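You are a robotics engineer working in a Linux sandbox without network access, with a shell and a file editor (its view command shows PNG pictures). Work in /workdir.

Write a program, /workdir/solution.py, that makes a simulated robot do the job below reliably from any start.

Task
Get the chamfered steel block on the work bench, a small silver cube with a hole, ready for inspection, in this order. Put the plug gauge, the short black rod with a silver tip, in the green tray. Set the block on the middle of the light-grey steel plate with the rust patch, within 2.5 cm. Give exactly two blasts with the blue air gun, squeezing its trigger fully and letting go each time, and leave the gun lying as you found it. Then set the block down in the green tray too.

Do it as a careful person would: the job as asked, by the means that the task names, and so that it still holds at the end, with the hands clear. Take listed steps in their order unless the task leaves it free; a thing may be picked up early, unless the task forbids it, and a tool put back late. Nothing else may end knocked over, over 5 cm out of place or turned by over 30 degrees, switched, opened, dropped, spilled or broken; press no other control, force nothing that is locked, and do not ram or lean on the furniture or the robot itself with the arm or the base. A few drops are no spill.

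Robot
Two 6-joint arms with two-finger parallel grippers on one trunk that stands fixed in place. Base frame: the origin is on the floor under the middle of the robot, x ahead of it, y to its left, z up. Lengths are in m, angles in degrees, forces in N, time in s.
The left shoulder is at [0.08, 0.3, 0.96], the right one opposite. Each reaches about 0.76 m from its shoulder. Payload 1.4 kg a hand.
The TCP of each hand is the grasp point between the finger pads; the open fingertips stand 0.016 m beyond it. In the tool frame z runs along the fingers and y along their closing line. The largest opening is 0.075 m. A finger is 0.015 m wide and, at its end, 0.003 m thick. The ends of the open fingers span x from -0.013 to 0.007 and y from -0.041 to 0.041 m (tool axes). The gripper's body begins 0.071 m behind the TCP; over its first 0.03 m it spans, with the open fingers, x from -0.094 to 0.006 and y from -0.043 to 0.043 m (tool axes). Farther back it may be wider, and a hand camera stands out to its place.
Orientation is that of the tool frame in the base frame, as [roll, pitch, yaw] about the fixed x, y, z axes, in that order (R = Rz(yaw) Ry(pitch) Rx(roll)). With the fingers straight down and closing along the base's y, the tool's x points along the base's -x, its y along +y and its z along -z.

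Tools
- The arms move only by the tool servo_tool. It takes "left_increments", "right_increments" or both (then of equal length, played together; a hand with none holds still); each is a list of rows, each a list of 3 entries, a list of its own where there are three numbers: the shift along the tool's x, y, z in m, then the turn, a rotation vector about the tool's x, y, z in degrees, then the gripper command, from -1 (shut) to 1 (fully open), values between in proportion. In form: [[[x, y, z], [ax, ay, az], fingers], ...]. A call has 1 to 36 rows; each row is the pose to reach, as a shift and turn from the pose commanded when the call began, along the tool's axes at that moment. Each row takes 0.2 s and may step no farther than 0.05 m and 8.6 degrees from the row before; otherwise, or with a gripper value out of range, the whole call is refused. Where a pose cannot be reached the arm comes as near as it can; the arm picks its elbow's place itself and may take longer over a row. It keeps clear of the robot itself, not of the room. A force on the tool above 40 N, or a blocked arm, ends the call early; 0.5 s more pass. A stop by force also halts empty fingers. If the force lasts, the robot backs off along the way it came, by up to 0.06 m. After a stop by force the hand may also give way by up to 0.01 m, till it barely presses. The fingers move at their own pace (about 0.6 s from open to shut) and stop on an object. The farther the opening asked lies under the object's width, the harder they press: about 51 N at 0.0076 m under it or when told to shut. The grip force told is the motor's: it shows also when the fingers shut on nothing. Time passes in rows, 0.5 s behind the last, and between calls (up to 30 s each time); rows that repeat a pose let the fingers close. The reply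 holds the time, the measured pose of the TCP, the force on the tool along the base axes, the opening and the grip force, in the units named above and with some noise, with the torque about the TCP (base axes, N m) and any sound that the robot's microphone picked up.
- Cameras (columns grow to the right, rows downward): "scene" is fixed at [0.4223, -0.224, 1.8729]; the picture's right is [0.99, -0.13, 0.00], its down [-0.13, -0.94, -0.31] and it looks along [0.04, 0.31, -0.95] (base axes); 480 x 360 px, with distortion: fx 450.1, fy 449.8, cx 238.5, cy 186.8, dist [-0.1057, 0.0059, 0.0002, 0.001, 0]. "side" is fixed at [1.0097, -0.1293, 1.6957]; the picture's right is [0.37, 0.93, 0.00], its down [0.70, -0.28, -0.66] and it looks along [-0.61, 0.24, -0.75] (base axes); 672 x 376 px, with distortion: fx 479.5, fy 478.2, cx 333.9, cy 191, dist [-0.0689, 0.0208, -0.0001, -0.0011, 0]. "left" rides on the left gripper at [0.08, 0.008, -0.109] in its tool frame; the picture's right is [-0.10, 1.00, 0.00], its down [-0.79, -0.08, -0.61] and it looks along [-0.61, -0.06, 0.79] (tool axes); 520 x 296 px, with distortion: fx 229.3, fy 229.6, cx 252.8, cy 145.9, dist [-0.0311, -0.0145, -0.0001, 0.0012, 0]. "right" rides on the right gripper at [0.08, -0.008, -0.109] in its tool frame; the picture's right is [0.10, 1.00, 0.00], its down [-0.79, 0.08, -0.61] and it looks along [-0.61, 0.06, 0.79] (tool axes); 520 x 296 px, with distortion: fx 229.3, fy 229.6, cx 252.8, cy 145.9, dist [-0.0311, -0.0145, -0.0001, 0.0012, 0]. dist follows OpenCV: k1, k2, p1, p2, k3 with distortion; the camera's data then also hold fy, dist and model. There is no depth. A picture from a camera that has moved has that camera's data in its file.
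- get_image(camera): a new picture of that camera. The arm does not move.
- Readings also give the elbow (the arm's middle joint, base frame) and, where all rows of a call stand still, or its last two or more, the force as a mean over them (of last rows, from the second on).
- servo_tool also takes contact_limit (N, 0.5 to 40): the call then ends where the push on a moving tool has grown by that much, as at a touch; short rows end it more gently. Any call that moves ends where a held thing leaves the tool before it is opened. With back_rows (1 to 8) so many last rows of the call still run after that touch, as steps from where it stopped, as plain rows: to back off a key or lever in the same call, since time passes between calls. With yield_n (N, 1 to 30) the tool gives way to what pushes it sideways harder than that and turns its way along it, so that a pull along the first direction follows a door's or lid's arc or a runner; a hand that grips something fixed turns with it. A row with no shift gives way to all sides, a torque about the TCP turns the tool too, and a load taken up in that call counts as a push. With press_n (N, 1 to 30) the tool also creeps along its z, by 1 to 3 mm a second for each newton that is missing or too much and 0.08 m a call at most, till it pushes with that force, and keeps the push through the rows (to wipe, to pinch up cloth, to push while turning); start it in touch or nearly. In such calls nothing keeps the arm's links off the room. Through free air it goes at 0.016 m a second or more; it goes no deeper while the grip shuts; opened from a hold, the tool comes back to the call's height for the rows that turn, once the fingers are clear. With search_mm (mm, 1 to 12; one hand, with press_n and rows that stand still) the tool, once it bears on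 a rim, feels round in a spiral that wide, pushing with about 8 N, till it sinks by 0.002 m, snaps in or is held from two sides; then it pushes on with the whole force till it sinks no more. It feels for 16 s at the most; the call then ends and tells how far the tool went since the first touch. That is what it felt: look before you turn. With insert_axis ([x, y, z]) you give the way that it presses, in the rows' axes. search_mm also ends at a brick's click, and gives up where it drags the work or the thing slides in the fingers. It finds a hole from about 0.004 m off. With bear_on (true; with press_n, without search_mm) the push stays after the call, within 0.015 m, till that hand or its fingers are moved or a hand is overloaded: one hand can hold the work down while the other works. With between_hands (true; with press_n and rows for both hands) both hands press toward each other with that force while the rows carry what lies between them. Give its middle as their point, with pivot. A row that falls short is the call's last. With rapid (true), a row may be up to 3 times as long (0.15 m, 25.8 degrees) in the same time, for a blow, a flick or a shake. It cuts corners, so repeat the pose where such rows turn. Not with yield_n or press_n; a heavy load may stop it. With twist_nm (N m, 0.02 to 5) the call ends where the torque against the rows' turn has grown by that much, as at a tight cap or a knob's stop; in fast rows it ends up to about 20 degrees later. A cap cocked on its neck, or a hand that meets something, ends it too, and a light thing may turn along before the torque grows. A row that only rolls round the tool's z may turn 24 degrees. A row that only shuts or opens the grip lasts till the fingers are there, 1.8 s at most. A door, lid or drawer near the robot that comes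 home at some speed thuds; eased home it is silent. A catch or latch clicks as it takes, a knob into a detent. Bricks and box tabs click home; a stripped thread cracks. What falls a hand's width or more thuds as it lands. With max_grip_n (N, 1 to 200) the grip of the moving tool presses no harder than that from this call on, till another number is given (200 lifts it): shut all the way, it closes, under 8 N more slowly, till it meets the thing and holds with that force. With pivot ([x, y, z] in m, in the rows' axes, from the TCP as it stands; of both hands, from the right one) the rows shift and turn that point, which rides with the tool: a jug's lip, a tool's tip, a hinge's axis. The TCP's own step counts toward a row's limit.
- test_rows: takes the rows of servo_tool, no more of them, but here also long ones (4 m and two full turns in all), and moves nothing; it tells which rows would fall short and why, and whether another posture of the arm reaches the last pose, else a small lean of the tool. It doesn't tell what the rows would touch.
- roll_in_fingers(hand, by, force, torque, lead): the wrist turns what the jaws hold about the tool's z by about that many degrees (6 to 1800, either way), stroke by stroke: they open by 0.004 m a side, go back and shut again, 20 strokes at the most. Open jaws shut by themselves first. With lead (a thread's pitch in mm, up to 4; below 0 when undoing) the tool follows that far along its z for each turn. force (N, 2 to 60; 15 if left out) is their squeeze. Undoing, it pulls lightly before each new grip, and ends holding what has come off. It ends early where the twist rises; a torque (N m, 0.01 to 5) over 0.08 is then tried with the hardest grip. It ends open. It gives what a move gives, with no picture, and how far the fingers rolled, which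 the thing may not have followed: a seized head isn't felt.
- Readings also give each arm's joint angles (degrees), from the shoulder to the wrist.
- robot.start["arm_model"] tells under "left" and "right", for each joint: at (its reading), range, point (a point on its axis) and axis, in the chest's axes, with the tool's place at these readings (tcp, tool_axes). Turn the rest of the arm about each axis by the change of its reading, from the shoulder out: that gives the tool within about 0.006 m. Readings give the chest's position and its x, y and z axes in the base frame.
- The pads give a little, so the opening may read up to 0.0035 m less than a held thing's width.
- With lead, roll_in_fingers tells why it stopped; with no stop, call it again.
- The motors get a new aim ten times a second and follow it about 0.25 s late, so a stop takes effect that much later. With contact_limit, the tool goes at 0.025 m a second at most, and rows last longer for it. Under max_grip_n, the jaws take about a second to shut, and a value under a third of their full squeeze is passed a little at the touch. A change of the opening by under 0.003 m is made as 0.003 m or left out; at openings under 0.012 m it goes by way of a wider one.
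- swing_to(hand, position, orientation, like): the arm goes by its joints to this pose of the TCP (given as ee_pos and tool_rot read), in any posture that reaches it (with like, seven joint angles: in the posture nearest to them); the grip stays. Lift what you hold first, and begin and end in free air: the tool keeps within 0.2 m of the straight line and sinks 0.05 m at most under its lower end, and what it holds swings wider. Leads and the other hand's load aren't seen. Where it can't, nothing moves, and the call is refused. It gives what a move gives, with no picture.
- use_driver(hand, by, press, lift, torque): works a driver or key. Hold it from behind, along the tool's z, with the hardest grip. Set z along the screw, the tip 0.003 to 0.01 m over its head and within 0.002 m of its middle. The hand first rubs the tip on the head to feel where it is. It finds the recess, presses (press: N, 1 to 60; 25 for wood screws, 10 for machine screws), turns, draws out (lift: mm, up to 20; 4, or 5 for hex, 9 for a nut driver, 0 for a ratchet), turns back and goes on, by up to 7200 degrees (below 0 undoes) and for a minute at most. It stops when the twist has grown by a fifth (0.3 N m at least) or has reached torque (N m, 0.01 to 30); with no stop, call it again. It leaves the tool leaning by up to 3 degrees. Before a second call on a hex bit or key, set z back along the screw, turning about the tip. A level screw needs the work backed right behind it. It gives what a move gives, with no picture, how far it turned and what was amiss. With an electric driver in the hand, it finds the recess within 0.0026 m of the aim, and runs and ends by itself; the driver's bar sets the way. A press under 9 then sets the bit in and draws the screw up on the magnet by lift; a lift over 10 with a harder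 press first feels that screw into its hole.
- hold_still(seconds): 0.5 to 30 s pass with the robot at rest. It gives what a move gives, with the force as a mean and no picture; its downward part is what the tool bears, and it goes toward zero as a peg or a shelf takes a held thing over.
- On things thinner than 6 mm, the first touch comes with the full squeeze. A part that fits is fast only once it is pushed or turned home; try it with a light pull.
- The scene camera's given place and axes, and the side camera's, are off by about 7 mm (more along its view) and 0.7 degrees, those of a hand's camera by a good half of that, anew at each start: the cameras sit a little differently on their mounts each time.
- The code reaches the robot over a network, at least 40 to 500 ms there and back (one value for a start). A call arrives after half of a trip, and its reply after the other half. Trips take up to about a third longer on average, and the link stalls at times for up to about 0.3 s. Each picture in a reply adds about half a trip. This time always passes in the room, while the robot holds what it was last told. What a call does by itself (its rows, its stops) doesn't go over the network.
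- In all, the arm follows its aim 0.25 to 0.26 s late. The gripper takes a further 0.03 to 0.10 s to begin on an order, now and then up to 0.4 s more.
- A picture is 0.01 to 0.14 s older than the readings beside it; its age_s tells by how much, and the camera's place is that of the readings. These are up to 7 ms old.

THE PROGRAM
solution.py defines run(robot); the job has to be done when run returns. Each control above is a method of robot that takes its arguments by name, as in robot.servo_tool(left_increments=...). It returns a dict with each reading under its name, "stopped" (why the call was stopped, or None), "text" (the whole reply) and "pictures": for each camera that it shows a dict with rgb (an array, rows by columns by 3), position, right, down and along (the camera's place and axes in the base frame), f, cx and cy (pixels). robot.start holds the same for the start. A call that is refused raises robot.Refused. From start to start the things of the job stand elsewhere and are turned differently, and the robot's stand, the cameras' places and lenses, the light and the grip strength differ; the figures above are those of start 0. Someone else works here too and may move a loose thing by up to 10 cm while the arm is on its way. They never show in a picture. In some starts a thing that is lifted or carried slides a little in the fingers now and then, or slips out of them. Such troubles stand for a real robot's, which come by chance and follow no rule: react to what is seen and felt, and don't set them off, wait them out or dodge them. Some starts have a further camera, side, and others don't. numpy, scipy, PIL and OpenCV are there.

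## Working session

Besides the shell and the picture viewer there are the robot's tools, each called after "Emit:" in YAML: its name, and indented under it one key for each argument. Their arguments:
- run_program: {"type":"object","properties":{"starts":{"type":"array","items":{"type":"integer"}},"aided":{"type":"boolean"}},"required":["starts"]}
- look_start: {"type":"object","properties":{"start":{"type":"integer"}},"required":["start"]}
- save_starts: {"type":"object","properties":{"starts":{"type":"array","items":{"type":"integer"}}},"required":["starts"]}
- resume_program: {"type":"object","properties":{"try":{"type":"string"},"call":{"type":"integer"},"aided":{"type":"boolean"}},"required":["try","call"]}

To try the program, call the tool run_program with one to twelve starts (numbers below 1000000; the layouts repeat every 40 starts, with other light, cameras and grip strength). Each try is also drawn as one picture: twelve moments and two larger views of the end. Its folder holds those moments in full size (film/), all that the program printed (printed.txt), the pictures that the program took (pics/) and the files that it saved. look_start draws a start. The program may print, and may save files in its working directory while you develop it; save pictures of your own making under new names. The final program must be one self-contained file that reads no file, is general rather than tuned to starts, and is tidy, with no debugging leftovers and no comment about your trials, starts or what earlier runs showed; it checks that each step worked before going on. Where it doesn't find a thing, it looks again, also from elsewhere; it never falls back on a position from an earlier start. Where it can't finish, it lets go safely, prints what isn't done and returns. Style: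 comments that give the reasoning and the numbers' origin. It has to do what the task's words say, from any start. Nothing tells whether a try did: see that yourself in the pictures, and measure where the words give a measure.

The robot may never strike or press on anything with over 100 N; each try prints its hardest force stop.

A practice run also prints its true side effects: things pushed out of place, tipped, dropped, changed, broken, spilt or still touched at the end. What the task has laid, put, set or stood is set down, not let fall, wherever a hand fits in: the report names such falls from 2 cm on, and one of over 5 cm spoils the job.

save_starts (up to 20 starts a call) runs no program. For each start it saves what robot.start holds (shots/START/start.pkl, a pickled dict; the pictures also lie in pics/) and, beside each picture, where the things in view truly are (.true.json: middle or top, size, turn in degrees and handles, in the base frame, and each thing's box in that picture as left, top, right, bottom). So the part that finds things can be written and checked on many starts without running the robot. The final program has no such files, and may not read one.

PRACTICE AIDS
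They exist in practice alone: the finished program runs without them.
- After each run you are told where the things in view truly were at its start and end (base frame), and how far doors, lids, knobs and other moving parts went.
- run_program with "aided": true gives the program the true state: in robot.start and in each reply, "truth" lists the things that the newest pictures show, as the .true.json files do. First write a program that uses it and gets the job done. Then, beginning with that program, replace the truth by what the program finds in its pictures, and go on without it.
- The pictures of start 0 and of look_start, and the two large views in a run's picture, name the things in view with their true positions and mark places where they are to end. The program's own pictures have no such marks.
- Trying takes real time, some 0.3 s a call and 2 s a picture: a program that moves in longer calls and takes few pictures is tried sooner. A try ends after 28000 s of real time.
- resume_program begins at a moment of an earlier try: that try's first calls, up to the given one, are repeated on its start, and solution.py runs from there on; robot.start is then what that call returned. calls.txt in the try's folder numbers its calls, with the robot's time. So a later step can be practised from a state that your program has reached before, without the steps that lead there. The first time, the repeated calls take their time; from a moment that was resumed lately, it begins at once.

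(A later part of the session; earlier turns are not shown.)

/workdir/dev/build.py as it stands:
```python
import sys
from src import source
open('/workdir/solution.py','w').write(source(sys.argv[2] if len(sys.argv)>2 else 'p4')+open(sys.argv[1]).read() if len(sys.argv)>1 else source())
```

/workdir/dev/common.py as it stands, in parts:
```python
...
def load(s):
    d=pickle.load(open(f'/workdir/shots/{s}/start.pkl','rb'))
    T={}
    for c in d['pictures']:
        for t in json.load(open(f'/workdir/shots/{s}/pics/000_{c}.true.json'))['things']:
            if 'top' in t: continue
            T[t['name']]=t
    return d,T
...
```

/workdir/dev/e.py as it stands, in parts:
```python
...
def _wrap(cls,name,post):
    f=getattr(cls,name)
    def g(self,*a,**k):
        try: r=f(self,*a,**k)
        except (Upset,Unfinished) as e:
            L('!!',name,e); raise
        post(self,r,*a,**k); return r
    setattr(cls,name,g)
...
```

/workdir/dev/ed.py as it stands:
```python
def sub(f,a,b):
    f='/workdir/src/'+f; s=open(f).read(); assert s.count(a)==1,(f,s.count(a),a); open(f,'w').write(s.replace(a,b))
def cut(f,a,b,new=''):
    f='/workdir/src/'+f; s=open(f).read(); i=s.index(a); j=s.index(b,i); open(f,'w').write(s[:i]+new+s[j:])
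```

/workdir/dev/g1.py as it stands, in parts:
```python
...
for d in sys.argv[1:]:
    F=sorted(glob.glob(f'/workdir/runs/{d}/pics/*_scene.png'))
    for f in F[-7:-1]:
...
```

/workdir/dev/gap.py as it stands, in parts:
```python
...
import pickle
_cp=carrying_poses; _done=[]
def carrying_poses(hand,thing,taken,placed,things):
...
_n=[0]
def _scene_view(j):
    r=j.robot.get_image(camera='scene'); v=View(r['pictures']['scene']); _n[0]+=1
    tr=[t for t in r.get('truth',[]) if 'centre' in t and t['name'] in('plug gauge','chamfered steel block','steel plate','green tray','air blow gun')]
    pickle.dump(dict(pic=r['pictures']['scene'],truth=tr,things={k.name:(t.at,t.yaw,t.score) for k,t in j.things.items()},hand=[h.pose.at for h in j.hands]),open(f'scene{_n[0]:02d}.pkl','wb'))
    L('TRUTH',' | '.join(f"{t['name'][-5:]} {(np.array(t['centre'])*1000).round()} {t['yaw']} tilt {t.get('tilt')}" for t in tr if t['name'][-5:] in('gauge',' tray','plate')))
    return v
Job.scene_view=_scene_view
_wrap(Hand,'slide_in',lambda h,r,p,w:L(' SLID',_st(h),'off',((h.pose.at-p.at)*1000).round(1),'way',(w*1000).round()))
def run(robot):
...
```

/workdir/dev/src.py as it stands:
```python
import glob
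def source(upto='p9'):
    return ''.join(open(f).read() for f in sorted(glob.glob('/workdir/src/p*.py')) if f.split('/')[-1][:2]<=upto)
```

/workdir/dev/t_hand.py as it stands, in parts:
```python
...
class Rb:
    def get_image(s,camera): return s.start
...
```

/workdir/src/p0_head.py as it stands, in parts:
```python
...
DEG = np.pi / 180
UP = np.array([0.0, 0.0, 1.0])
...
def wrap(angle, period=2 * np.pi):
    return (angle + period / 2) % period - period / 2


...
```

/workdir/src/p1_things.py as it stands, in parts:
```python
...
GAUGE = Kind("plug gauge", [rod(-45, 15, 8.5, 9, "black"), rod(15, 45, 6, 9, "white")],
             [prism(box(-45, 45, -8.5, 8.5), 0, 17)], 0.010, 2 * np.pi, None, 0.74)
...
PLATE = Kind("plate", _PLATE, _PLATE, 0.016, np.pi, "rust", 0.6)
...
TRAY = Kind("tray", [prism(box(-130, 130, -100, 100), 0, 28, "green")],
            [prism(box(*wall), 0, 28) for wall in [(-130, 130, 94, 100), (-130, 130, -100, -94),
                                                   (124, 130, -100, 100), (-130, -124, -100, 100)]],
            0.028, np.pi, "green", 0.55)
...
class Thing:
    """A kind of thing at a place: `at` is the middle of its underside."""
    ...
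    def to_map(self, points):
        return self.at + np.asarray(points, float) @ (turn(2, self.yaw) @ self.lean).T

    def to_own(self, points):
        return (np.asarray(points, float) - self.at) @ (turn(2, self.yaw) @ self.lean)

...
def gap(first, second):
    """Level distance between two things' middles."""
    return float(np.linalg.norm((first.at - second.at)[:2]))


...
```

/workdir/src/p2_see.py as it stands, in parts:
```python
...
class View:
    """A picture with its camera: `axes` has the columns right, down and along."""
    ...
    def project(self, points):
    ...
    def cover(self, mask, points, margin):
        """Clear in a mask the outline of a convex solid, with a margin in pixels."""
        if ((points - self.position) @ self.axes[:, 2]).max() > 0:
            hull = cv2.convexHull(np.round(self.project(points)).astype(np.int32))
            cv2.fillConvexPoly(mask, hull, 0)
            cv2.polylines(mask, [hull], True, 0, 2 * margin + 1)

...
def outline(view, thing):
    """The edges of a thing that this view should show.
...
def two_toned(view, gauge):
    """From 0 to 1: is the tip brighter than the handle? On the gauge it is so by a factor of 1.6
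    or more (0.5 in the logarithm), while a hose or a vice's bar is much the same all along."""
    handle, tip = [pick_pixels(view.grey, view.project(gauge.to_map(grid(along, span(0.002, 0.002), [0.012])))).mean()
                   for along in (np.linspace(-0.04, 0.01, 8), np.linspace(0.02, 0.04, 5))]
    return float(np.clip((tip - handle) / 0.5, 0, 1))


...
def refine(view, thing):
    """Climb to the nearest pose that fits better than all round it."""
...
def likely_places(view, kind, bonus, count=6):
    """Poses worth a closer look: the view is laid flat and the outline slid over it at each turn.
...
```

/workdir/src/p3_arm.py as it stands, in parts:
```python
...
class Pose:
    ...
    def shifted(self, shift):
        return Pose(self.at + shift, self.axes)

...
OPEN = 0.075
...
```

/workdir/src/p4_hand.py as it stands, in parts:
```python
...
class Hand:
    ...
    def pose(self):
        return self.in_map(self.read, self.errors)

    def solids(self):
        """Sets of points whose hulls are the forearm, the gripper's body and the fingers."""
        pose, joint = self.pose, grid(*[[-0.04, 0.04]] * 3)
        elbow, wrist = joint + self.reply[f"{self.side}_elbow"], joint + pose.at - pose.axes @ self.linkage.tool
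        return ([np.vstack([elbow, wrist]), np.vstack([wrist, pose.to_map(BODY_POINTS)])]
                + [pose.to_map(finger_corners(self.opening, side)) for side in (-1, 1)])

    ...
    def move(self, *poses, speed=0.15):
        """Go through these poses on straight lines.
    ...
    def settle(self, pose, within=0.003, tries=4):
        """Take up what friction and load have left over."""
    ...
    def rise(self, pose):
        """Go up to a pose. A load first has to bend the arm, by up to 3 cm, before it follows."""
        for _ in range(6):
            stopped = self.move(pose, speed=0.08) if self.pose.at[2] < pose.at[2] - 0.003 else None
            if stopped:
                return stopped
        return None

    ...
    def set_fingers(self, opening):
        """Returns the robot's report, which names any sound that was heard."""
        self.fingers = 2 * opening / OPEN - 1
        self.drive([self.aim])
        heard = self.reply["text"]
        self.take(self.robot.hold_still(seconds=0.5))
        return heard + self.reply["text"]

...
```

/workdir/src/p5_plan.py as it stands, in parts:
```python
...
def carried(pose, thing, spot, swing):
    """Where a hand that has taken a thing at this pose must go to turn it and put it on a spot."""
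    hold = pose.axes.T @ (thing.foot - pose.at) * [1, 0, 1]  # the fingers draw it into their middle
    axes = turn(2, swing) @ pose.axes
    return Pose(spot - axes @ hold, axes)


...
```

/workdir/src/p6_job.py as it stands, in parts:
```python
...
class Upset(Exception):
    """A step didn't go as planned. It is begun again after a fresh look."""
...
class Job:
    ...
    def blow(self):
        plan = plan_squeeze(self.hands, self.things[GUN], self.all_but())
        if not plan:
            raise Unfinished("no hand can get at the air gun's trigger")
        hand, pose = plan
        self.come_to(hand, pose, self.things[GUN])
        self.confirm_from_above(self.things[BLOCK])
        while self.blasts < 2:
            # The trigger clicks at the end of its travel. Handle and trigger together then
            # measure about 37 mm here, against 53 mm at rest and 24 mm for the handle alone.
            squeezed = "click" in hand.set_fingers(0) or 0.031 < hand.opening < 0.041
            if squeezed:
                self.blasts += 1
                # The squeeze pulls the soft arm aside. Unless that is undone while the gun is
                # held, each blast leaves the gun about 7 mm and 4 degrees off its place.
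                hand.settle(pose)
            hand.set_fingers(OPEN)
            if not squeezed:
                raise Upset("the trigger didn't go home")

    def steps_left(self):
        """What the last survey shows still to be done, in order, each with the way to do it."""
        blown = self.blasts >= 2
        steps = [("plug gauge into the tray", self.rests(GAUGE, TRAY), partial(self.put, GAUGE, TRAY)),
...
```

```bash
cd /workdir/runs; for d in 023*; do echo $d; grep -h "^G \|click, click" $d/log.txt | grep -v "^G at\|^G shut\|^G back" | sed 's/^G //; s/ z.*//; s/gun//; s/{.*//' | tr '\n' '|' | sed 's/--- /\n/g' | tr -s ' '; echo; done
```

```text
023_start36

|open [-4. 0.] -4 hand [-13. 0.]|open [-0. -6.] 1 hand [-1. -1.]|clear [ 3. -3.] -7 hand [ -3. -12.]|up [ 3. -3.] -7 hand [ -3. -12.]|
|open [-5. -6.] 0 hand [-11. 3.]|open [ 4. -8.] -1 hand [ 1. -2.]|clear [ 4. -8.] -1 hand [ -1. -12.]|up [ 4. -8.] -1 hand [ -1. -12.]|
|open [-5. -7.] 6 hand [-7. -1.]|open [ 5. -10.] -1 hand [-1. -4.]|clear [ 5. -10.] -2 hand [ -0. -12.]|up [ 5. -10.] -2 hand [ 0. -12.]|
023_start37

|open [-5. -7.] 1 hand [-3. -2.]|open [-9. -7.] 2 hand [-2. 0.]|clear [-8. -4.] 0 hand [ -2. -12.]|up [-8. -4.] 0 hand [ -1. -12.]|
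|open [-2. -5.] -1 hand [-5. 1.]|open [ 1. -9.] 0 hand [ 4. -2.]|clear [ 1. -8.] -1 hand [ 1. -12.]|up [ 1. -8.] -1 hand [ -0. -12.]|
|open [-4. -8.] 0 hand [-7. 1.]|open [ -2. -12.] 0 hand [-0. -3.]|clear [ -2. -11.] -2 hand [ 3. -12.]|up [ -2. -11.] -2 hand [ -2. -10.]|
023_start4

|open [ 0. -1.] -2 hand [-7. 4.]|open [ 2. -7.] -2 hand [ 2. -2.]|clear [ 2. -6.] -5 hand [ 0. -13.]|up [ 2. -6.] -5 hand [ 2. -12.]|
|open [-4. -4.] 1 hand [-10. 4.]|open [-0. -5.] -3 hand [-3. -4.]|clear [-0. -5.] -3 hand [ -4. -12.]|up [-0. -5.] -3 hand [ -4. -13.]|
|open [-4. -6.] 1 hand [-8. 2.]|open [ 3. -11.] -1 hand [ 1. -6.]|clear [ 3. -11.] -2 hand [ -1. -11.]|up [ 3. -11.] -2 hand [ -3. -14.]|
```

```bash
cd /workdir/dev; python3 - <<'E'
from ed import *
sub('p6_job.py','''                raise Upset("the trigger didn't go home")
''','''                raise Upset("the trigger didn't go home")
        # The trigger's spring throws the handle against its finger, which would rub the gun round
        # on the way up. Half of the 22 mm that the fingers have to spare takes it clear.
        hand.settle(pose.shifted(-0.010 * pose.axes[:, 1]))
''')
s=open('gap.py').read()
a=s.index('_cp=carrying_poses'); b=s.index('_n=[0]')
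s=s[:a]+'''_bo=Job.bring_over; _done=[]
def _bring(j,hand,goal,hold,kind):
    if _done: return _bo(j,hand,goal,hold,kind)
    _done.append(1); taken=hand.pose; thing=j.things[kind]
    rng=np.random.default_rng(int(hand.robot.start['pictures']['scene']['rgb'].sum()))
    plate=j.things[PLATE]; tray=j.things[TRAY]
    s=np.sign(plate.to_own(tray.at)[1]); fw=np.sign(np.cos(plate.yaw))
    spot=plate.to_map([fw*rng.uniform(-.01,.025),s*rng.uniform(.058,.066),.030])
    head=np.arctan2(taken.axes[1,2],taken.axes[0,2])
    p=carried(taken,thing,spot,wrap(plate.yaw-head,np.pi))
    hand.rise(taken.shifted(UP*.027)); hand.move(p.shifted(UP*.012)); hand.settle(p.shifted(UP*.012)); hand.move(p,speed=.05); hand.settle(p)
    hand.set_fingers(min(hand.opening+.012,OPEN))
    raise Upset('practice drop')
Job.bring_over=_bring
'''+s[b:]
s=s.replace("    r=j.robot.get_image(camera='scene'); v=View(r['pictures']['scene']); _n[0]+=1\n","    r=j.robot.get_image(camera='scene'); v=View(r['pictures']['scene']); _n[0]+=1\n    for h in j.hands:\n        for so in h.solids(): v.cover(v.clear,so,1)\n")
a=s.index("_wrap(Hand,'slide_in'")
s=s[:a]+'''_sl=Job.steps_left
Job.steps_left=lambda j:{k:v for k,v in _sl(j).items() if 'gauge' in k}
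'''
open('gap.py','w').write(s)
E
cat log.py gap.py > e.py; python3 build.py e.py p9
```

```text
(no output)
```

Emit:
run_program:
  starts: [3,5,12,39,31]
  aided: true

```text
start 3: the program ran to its end; ended at 268 s after 127 calls; force stops 0; side effects: none; picture: runs/024_start3/film.png
truly, at the start (base frame, m): plug gauge middle [0.51, -0.05, 0.925], turned 180.0 degrees; green tray middle [0.56, 0.125, 0.914], turned -180.0 degrees; chamfered steel block middle [0.664, -0.168, 0.918], turned -132.0 degrees; steel plate middle [0.51, -0.05, 0.908], turned -90.0 degrees; blue air gun trigger middle [0.536, -0.23, 0.91], turned to -0.0 degrees (shut 0.0, open 14.0); green tray top [0.56, 0.125, 0.902], turned 179.0 degrees; steel slug middle [0.471, 0.43, 0.908], turned 180.0 degrees; steel slug middle [0.49, 0.411, 0.908], turned 180.0 degrees; scrap tin middle [0.49, 0.43, 0.93], turned -180.0 degrees; steel slug middle [0.49, 0.449, 0.908], turned -180.0 degrees; steel slug middle [0.509, 0.43, 0.908], turned 180.0 degrees; air blow gun middle [0.503, -0.245, 0.911], turned -4.0 degrees; wire brush middle [0.58, 0.61, 0.92], turned -100.0 degrees; vice jaw middle [0.738, 0.31, 0.943], slid to 0.0 (shut -0.03, open 0.052)
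truly, at the end (base frame, m): plug gauge middle [0.609, 0.099, 0.912], turned 169.0 degrees; green tray middle [0.563, 0.145, 0.914], turned 180.0 degrees; chamfered steel block middle [0.664, -0.168, 0.918], turned -132.0 degrees; steel plate middle [0.508, -0.066, 0.908], turned -94.0 degrees; blue air gun trigger middle [0.536, -0.23, 0.91], turned to -0.0 degrees (shut 0.0, open 14.0); green tray top [0.563, 0.145, 0.902], turned 179.0 degrees; steel slug middle [0.471, 0.43, 0.908], turned 180.0 degrees; scrap tin middle [0.49, 0.43, 0.93], turned -180.0 degrees; steel slug middle [0.49, 0.411, 0.908], turned 180.0 degrees; steel slug middle [0.509, 0.43, 0.908], turned 180.0 degrees; air blow gun middle [0.503, -0.245, 0.911], turned -4.0 degrees; wire brush middle [0.58, 0.61, 0.92], turned -100.0 degrees; vice jaw middle [0.738, 0.31, 0.943], slid to 0.0 (shut -0.03, open 0.052)
truly, parts that move: blue air gun trigger turns from 0 (shut) to 14 (open) degrees: -0 at the start, -0 to -0 on the way, -0 at the end; vice jaw slides from -30 (shut) to 52 (open) mm: 0 at the start, 0 to 0 on the way, 0 at the end; vice crank turns from 0 (shut) to 360 (open) degrees: 0 at the start, 0 to 0 on the way, 0 at the end
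Looking again: the plug gauge isn't where it was
Looking again: practice drop
Done: the plug gauge and the block are in the tray, and two blasts were given.

start 5: the program ran to its end; ended at 222 s after 131 calls; force stops 0; side effects: none; picture: runs/024_start5/film.png
truly, at the start (base frame, m): plug gauge middle [0.56, -0.05, 0.925], turned 180.0 degrees; green tray middle [0.61, 0.125, 0.914], turned -180.0 degrees; chamfered steel block middle [0.676, -0.159, 0.918], turned 173.0 degrees; steel plate middle [0.56, -0.05, 0.908], turned -90.0 degrees; blue air gun trigger middle [0.586, -0.23, 0.91], turned to -0.0 degrees (shut 0.0, open 14.0); green tray top [0.61, 0.125, 0.902], turned 179.0 degrees; steel slug middle [0.521, 0.43, 0.908], turned 180.0 degrees; steel slug middle [0.54, 0.411, 0.908], turned 180.0 degrees; scrap tin middle [0.54, 0.43, 0.93], turned -180.0 degrees; steel slug middle [0.54, 0.449, 0.908], turned -180.0 degrees; steel slug middle [0.559, 0.43, 0.908], turned 180.0 degrees; air blow gun middle [0.553, -0.245, 0.911], turned -4.0 degrees; wire brush middle [0.63, 0.61, 0.92], turned -100.0 degrees; vice jaw middle [0.788, 0.31, 0.943], slid to 0.0 (shut -0.03, open 0.052)
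truly, at the end (base frame, m): plug gauge middle [0.662, 0.158, 0.912], turned 166.0 degrees; green tray middle [0.614, 0.144, 0.914], turned 177.0 degrees; chamfered steel block middle [0.676, -0.159, 0.918], turned 173.0 degrees; steel plate middle [0.561, -0.067, 0.908], turned -87.0 degrees; blue air gun trigger middle [0.586, -0.23, 0.91], turned to -0.0 degrees (shut 0.0, open 14.0); green tray top [0.614, 0.144, 0.902], turned 176.0 degrees; steel slug middle [0.521, 0.43, 0.908], turned 180.0 degrees; scrap tin middle [0.54, 0.43, 0.93], turned -180.0 degrees; steel slug middle [0.54, 0.411, 0.908], turned 180.0 degrees; steel slug middle [0.54, 0.449, 0.908], turned -180.0 degrees; steel slug middle [0.559, 0.43, 0.908], turned 180.0 degrees; air blow gun middle [0.553, -0.245, 0.911], turned -4.0 degrees; wire brush middle [0.63, 0.61, 0.92], turned -100.0 degrees
truly, parts that move: blue air gun trigger turns from 0 (shut) to 14 (open) degrees: -0 at the start, -0 to -0 on the way, -0 at the end; vice jaw slides from -30 (shut) to 52 (open) mm: 0 at the start, 0 to 0 on the way, 0 at the end; vice crank turns from 0 (shut) to 360 (open) degrees: 0 at the start, 0 to 0 on the way, 0 at the end
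Looking again: the plug gauge isn't where it was
Looking again: practice drop
Done: the plug gauge and the block are in the tray, and two blasts were given.

start 12: the program ran to its end; ended at 197 s after 124 calls; force stops 0; side effects: none; picture: runs/024_start12/film.png
truly, at the start (base frame, m): plug gauge middle [0.61, 0.0, 0.925], turned 180.0 degrees; green tray middle [0.66, 0.175, 0.914], turned -180.0 degrees; chamfered steel block middle [0.597, -0.103, 0.918], turned 107.0 degrees; steel plate middle [0.61, 0.0, 0.908], turned -90.0 degrees; blue air gun trigger middle [0.636, -0.18, 0.91], turned to -0.0 degrees (shut 0.0, open 14.0); green tray top [0.66, 0.175, 0.902], turned 179.0 degrees; steel slug middle [0.59, 0.461, 0.908], turned 180.0 degrees; scrap tin middle [0.59, 0.48, 0.93], turned -180.0 degrees; air blow gun middle [0.603, -0.195, 0.911], turned -4.0 degrees; wire brush middle [0.68, 0.66, 0.92], turned -100.0 degrees; vice jaw middle [0.838, 0.36, 0.943], slid to 0.0 (shut -0.03, open 0.052)
truly, at the end (base frame, m): plug gauge middle [0.681, 0.237, 0.912], turned 174.0 degrees; green tray middle [0.663, 0.195, 0.914], turned 177.0 degrees; chamfered steel block middle [0.597, -0.103, 0.918], turned 107.0 degrees; steel plate middle [0.611, -0.019, 0.908], turned -88.0 degrees; blue air gun trigger middle [0.636, -0.18, 0.91], turned to -0.0 degrees (shut 0.0, open 14.0); green tray top [0.663, 0.195, 0.902], turned 176.0 degrees; scrap tin middle [0.59, 0.48, 0.93], turned -180.0 degrees; steel slug middle [0.59, 0.461, 0.908], turned 180.0 degrees; air blow gun middle [0.603, -0.195, 0.911], turned -4.0 degrees; wire brush middle [0.68, 0.66, 0.92], turned -100.0 degrees
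truly, parts that move: blue air gun trigger turns from 0 (shut) to 14 (open) degrees: -0 at the start, -0 to -0 on the way, -0 at the end; vice jaw slides from -30 (shut) to 52 (open) mm: 0 at the start, 0 to 0 on the way, 0 at the end; vice crank turns from 0 (shut) to 360 (open) degrees: 0 at the start, 0 to 0 on the way, 0 at the end
Looking again: practice drop
Done: the plug gauge and the block are in the tray, and two blasts were given.

start 39: the program ran to its end; ended at 200 s after 121 calls; force stops 0; side effects: none; picture: runs/024_start39/film.png
truly, at the start (base frame, m): plug gauge middle [0.56, 0.05, 0.925], turned 180.0 degrees; green tray middle [0.61, 0.225, 0.914], turned -180.0 degrees; chamfered steel block middle [0.693, 0.009, 0.918], turned 133.0 degrees; steel plate middle [0.56, 0.05, 0.908], turned -90.0 degrees; blue air gun trigger middle [0.586, -0.13, 0.91], turned to -0.0 degrees (shut 0.0, open 14.0); green tray top [0.61, 0.225, 0.902], turned 179.0 degrees; air blow gun middle [0.553, -0.145, 0.911], turned -4.0 degrees; steel slug middle [0.521, 0.53, 0.908], turned 180.0 degrees; scrap tin middle [0.54, 0.53, 0.93], turned -180.0 degrees; steel slug middle [0.559, 0.53, 0.908], turned 180.0 degrees; steel slug middle [0.54, 0.549, 0.908], turned -180.0 degrees; vice jaw middle [0.788, 0.41, 0.943], slid to 0.0 (shut -0.03, open 0.052); wire brush middle [0.63, 0.71, 0.92], turned -100.0 degrees
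truly, at the end (base frame, m): plug gauge middle [0.634, 0.283, 0.912], turned 179.0 degrees; green tray middle [0.613, 0.237, 0.914], turned 177.0 degrees; chamfered steel block middle [0.693, 0.009, 0.918], turned 133.0 degrees; steel plate middle [0.562, 0.039, 0.908], turned -84.0 degrees; blue air gun trigger middle [0.586, -0.13, 0.91], turned to -0.0 degrees (shut 0.0, open 14.0); green tray top [0.613, 0.237, 0.902], turned 176.0 degrees; steel slug middle [0.521, 0.53, 0.908], turned 180.0 degrees; scrap tin middle [0.54, 0.53, 0.93], turned -180.0 degrees; steel slug middle [0.54, 0.549, 0.908], turned -180.0 degrees; steel slug middle [0.559, 0.53, 0.908], turned 180.0 degrees; air blow gun middle [0.553, -0.145, 0.911], turned -4.0 degrees; wire brush middle [0.63, 0.71, 0.92], turned -100.0 degrees
truly, parts that move: blue air gun trigger turns from 0 (shut) to 14 (open) degrees: -0 at the start, -0 to -0 on the way, -0 at the end; vice jaw slides from -30 (shut) to 52 (open) mm: 0 at the start, 0 to 0 on the way, 0 at the end; vice crank turns from 0 (shut) to 360 (open) degrees: 0 at the start, 0 to 0 on the way, 0 at the end
Looking again: practice drop
Done: the plug gauge and the block are in the tray, and two blasts were given.

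start 31: the program ran to its end; ended at 286 s after 142 calls; force stops 0; side effects: none; picture: runs/024_start31/film.png
truly, at the start (base frame, m): plug gauge middle [0.61, 0.0, 0.925], turned 180.0 degrees; green tray middle [0.636, 0.19, 0.914], turned 177.0 degrees; chamfered steel block middle [0.651, -0.123, 0.918], turned 166.0 degrees; steel plate middle [0.61, 0.0, 0.908], turned -90.0 degrees; blue air gun trigger middle [0.636, -0.18, 0.91], turned to -0.0 degrees (shut 0.0, open 14.0); green tray top [0.636, 0.19, 0.902], turned 176.0 degrees; steel slug middle [0.571, 0.48, 0.908], turned 180.0 degrees; scrap tin middle [0.59, 0.48, 0.93], turned -180.0 degrees; air blow gun middle [0.603, -0.195, 0.911], turned -4.0 degrees; steel slug middle [0.59, 0.499, 0.908], turned -180.0 degrees; wire brush middle [0.68, 0.66, 0.92], turned -100.0 degrees; vice jaw middle [0.838, 0.36, 0.943], slid to 0.0 (shut -0.03, open 0.052)
truly, at the end (base frame, m): plug gauge middle [0.672, 0.239, 0.912], turned 173.0 degrees; green tray middle [0.637, 0.196, 0.914], turned 175.0 degrees; chamfered steel block middle [0.651, -0.123, 0.918], turned 166.0 degrees; steel plate middle [0.61, -0.004, 0.908], turned -87.0 degrees; blue air gun trigger middle [0.636, -0.18, 0.91], turned to -0.0 degrees (shut 0.0, open 14.0); green tray top [0.637, 0.196, 0.902], turned 174.0 degrees; steel slug middle [0.571, 0.48, 0.908], turned 180.0 degrees; scrap tin middle [0.59, 0.48, 0.93], turned -180.0 degrees; steel slug middle [0.59, 0.499, 0.908], turned -180.0 degrees; air blow gun middle [0.603, -0.195, 0.911], turned -4.0 degrees; wire brush middle [0.68, 0.66, 0.92], turned -100.0 degrees
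truly, parts that move: blue air gun trigger turns from 0 (shut) to 14 (open) degrees: -0 at the start, -0 to -0 on the way, -0 at the end; vice jaw slides from -30 (shut) to 52 (open) mm: 0 at the start, 0 to 0 on the way, 0 at the end; vice crank turns from 0 (shut) to 360 (open) degrees: 0 at the start, 0 to 0 on the way, 0 at the end
Looking again: the plug gauge isn't where it was
Looking again: practice drop
Looking again: the plug gauge isn't where it was
Done: the plug gauge and the block are in the tray, and two blasts were given.
```

```bash
cd /workdir/dev; python3 rep.py 24 | cut -c1-900
```

```text
024_start5 [p>t l c1.8 t44] 0.07 ab0.99/31 !! put the plug gauge isn't where it was [p>t l c1.5 t44] 0.71 0.70 op16.8 !! put practice drop [NONE] [NONE] [SPREAD left tilt 30 at [-76.   1.  21.]] 0.82 0.76 op0.0 [p>t l c5.9 t35] [SPREAD left tilt 52 at [64.  0. 19.]] 0.73 0.54 op0.0 [p>t l c3.3 t40] 0.83 0.79 op16.8 F0.77/1 dz-1.8 gunyaw ['358'] ['358']
024_start12 [p>t l c2.2 t48] LOOKFAIL 0.61 ab0.99/0 LOOKFAIL 0.55 ab1.00/1 op16.0 !! put practice drop [NONE] [NONE] [SPREAD left tilt 30 at [-76.  -2.  21.]] LOOKFAIL 0.68 LOOKFAIL 0.77 op0.0 [p>t l c6.9 t40] [SPREAD left tilt 52 at [64. -4. 19.]] 0.62 LOOKFAIL 0.57 op0.0 [p>t l c3.4 t40] 0.78 0.74 op16.9 F0.77/2 dz-0.6 gunyaw ['353'] ['353']
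024_start39 [p>t l c1.2 t35] 0.83 0.80 op15.1 !! put practice drop [NONE] [NONE] [SPREAD left tilt 30 at [-76.  -1.  21.]] 0.77 0.79 op0.0 [p>t l c6.3 t35] [SPREAD left tilt 44 at [64. -3. 20.]] 0.59 0.55 op0.0 [p>t l c5.9 t35] 0.80 0.78 op16.7 F0.80/1 dz-0.9 gunyaw ['354'] ['355']
024_start3 [p>t l c1.2 t35] 0.04 ab0.25/30 !! put the plug gauge isn't where it was [p>t l c1.6 t35] 0.65 0.64 op16.9 !! put practice drop [NONE] [NONE] [SPREAD left tilt 40 at [64. -4. 21.]] 0.65 0.55 op0.0 [p>t l c6.0 t35] [SPREAD left tilt 30 at [-76.  -1.  21.]] 0.86 0.80 op0.0 [p>t l c3.8 t35] 0.81 0.81 op16.8 Fnone dz-1.2 gunyaw ['-1'] ['-1']
024_start31 [p>t l c2.4 t48] 0.10 ab0.27/9 !! put the plug gauge isn't where it was [p>t l c2.6 t48] 0.61 0.57 op16.8 !! put practice drop F0.77/92 [NONE] [NONE] [SPREAD left tilt 30 at [-76.   9.  21.]] 0.79 0.76 op0.0 F0.81/3 [p>t l c9.6 t35] [SPREAD left tilt 52 at [64.  6. 19.]] 0.57 LOOKFAIL 0.38 ab0.45/8 !! put the plug gauge isn't where it was F0.82/4 [p>t l c8.9 t35] [SPREAD None] 0.76 0.74 op16.8 F0.81/3 dz-1.6 gunyaw ['355'] ['355']
```

```bash
cd /workdir/dev; grep -n "FIND plug\|SURVEY" ../runs/021_start14/log.txt ../runs/024_start31/log.txt | sed 's/plate \[[^|]*| tray [^|]*| air gun [^|]*| //; s/| block.*//' | cut -c9-110 | head -16; cat > t_case.py <<'E'
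"""t_case.py run picture x y z yaw kind : score of a thing near a place in a scene picture"""
import sys,json,glob
from src import source
exec(source('p9'))
from PIL import Image
def pic(f):
    p=json.load(open(f[:-4]+'.json')); p['rgb']=np.array(Image.open(f).convert('RGB')); return p
ims=[]
for a in sys.argv[1:]:
    run,n,x,y,z,yaw,k=a.split(','); k=globals()[k]
    f=sorted(glob.glob(f'/workdir/runs/{run}/pics/*_scene.png'))[int(n)]; v=View(pic(f))
    t=refine(v,Thing(k,np.array([x,y,z],float)/1000,float(yaw)*DEG)); print(f[-13:],(t.at*1000).round(),round(t.yaw/DEG),round(t.score,2),k is GAUGE and round(two_toned(v,t),2),[(round(gap(c,t)*1000),round(wrap(c.yaw-t.yaw)/DEG)) for c in likely_places(v,k,0*v.grey)])
    K=5; cc=v.project(t.at); M=np.array([[K,0,170-K*cc[0]],[0,K,120-K*cc[1]]])
    im=cv2.warpAffine(v.rgb,M,(340,240),flags=cv2.INTER_CUBIC)[...,::-1].copy(); raw=im.copy()
    for look,pts,_ in outline(v,t):
        for q in v.project(pts)@M[:,:2].T+M[:,2]: cv2.circle(im,np.round(q).astype(int),1,(0,0,255))
    ims.append(np.vstack([raw,im]))
cv2.imwrite('o.png',np.hstack(ims))
E
ls ../runs/021_start14/pics/*scene.png ../runs/024_start31/pics/*scene.png | sed 's/.*pics.//; s/_scene.png//' | tr '\n' ' '
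```

```text
021_start14/log.txt:3:SURVEY plug gauge [560.  22. 916.] -0 s0.90 
021_start14/log.txt:28: FIND plug gauge plug gauge [562.  53. 916.] 6 s0.74 gap 32
021_start14/log.txt:29:SURVEY plug gauge [562.  53. 916.] 6 s0.74 
021_start14/log.txt:61:SURVEY plug gauge [556. 293. 904.] 2 s0.92 
021_start14/log.txt:97:SURVEY plug gauge [556. 293. 904.] 3 s0.92 
021_start14/log.txt:124:SURVEY plug gauge [556. 293. 904.] 3 s0.92 
021_start14/log.txt:156:SURVEY plug gauge [556. 293. 904.] 3 s0.92 
024_start31/log.txt:4:SURVEY plug gauge [616. -13. 916.] 0 s0.86 
024_start31/log.txt:23:SURVEY plug gauge [608. -42. 916.] 357 s0.82 
024_start31/log.txt:62: FIND plug gauge plug gauge [612.  50. 900.] -4 s0.77 gap 92
024_start31/log.txt:63:SURVEY plug gauge [612.  50. 900.] -4 s0.77 
024_start31/log.txt:94: FIND plug gauge plug gauge [609.  50. 900.] -4 s0.81 gap 3
024_start31/log.txt:95:SURVEY plug gauge [609.  50. 900.] -4 s0.81 
024_start31/log.txt:119: FIND plug gauge plug gauge [613.  50. 900.] -4 s0.82 gap 4
024_start31/log.txt:120:SURVEY plug gauge [613.  50. 900.] -4 s0.82 
024_start31/log.txt:152:SURVEY plug gauge [678. 225. 904.] -5 s0.92 
000 004 025 029 033 062 079 088 102 121 133 151 172 188 000 004 021 025 065 069 104 107 121 125 128 153 167 
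```

```bash
cd /workdir/dev; ls; wc -l ../src/*; python3 t_case.py 021_start14,3,562,53,916,6,GAUGE 024_start31,4,612,50,900,-4,GAUGE
```

```text
a.txt
avg.py
b.txt
build.py
cases.pkl
common.py
drop.py
e.py
ed.py
exp1.py
exp2.py
exp3.py
exp4.py
exp5.py
exp_lib.py
f1.py
f2.py
f3.py
f4.py
fing.pkl
g1.py
gap.py
gun.py
kin.py
lib0.py
log.py
mkcases.py
mont.py
o.png
o2.png
r1.py
r2.py
r3.py
reach.py
reg.py
rep.py
sheet.py
sheet0.png
sheet12.png
sheet24.png
sheet36.png
src.py
src_bak1
survey.py
survey.txt
t_case.py
t_find.py
t_first.py
t_gauge.py
t_hand.py
t_look.py
t_look2.py
t_plan.py
t_reg.py
t_seq.py
tab.py
tw.pkl
z.py
   64 ../src/p0_head.py
  140 ../src/p1_things.py
  235 ../src/p2_see.py
  113 ../src/p3_arm.py
  284 ../src/p4_hand.py
  253 ../src/p5_plan.py
  313 ../src/p6_job.py
 1402 total
029_scene.png [565.  56. 916.] 12 0.74 0.76 [(255, 166), (410, -100), (489, -11), (427, 77), (391, 72), (361, 77)]
065_scene.png [610.  50. 900.] 0 0.73 1.0 [(0, 0), (335, 100), (392, 89), (458, 0), (33, 167), (277, 178)]
```

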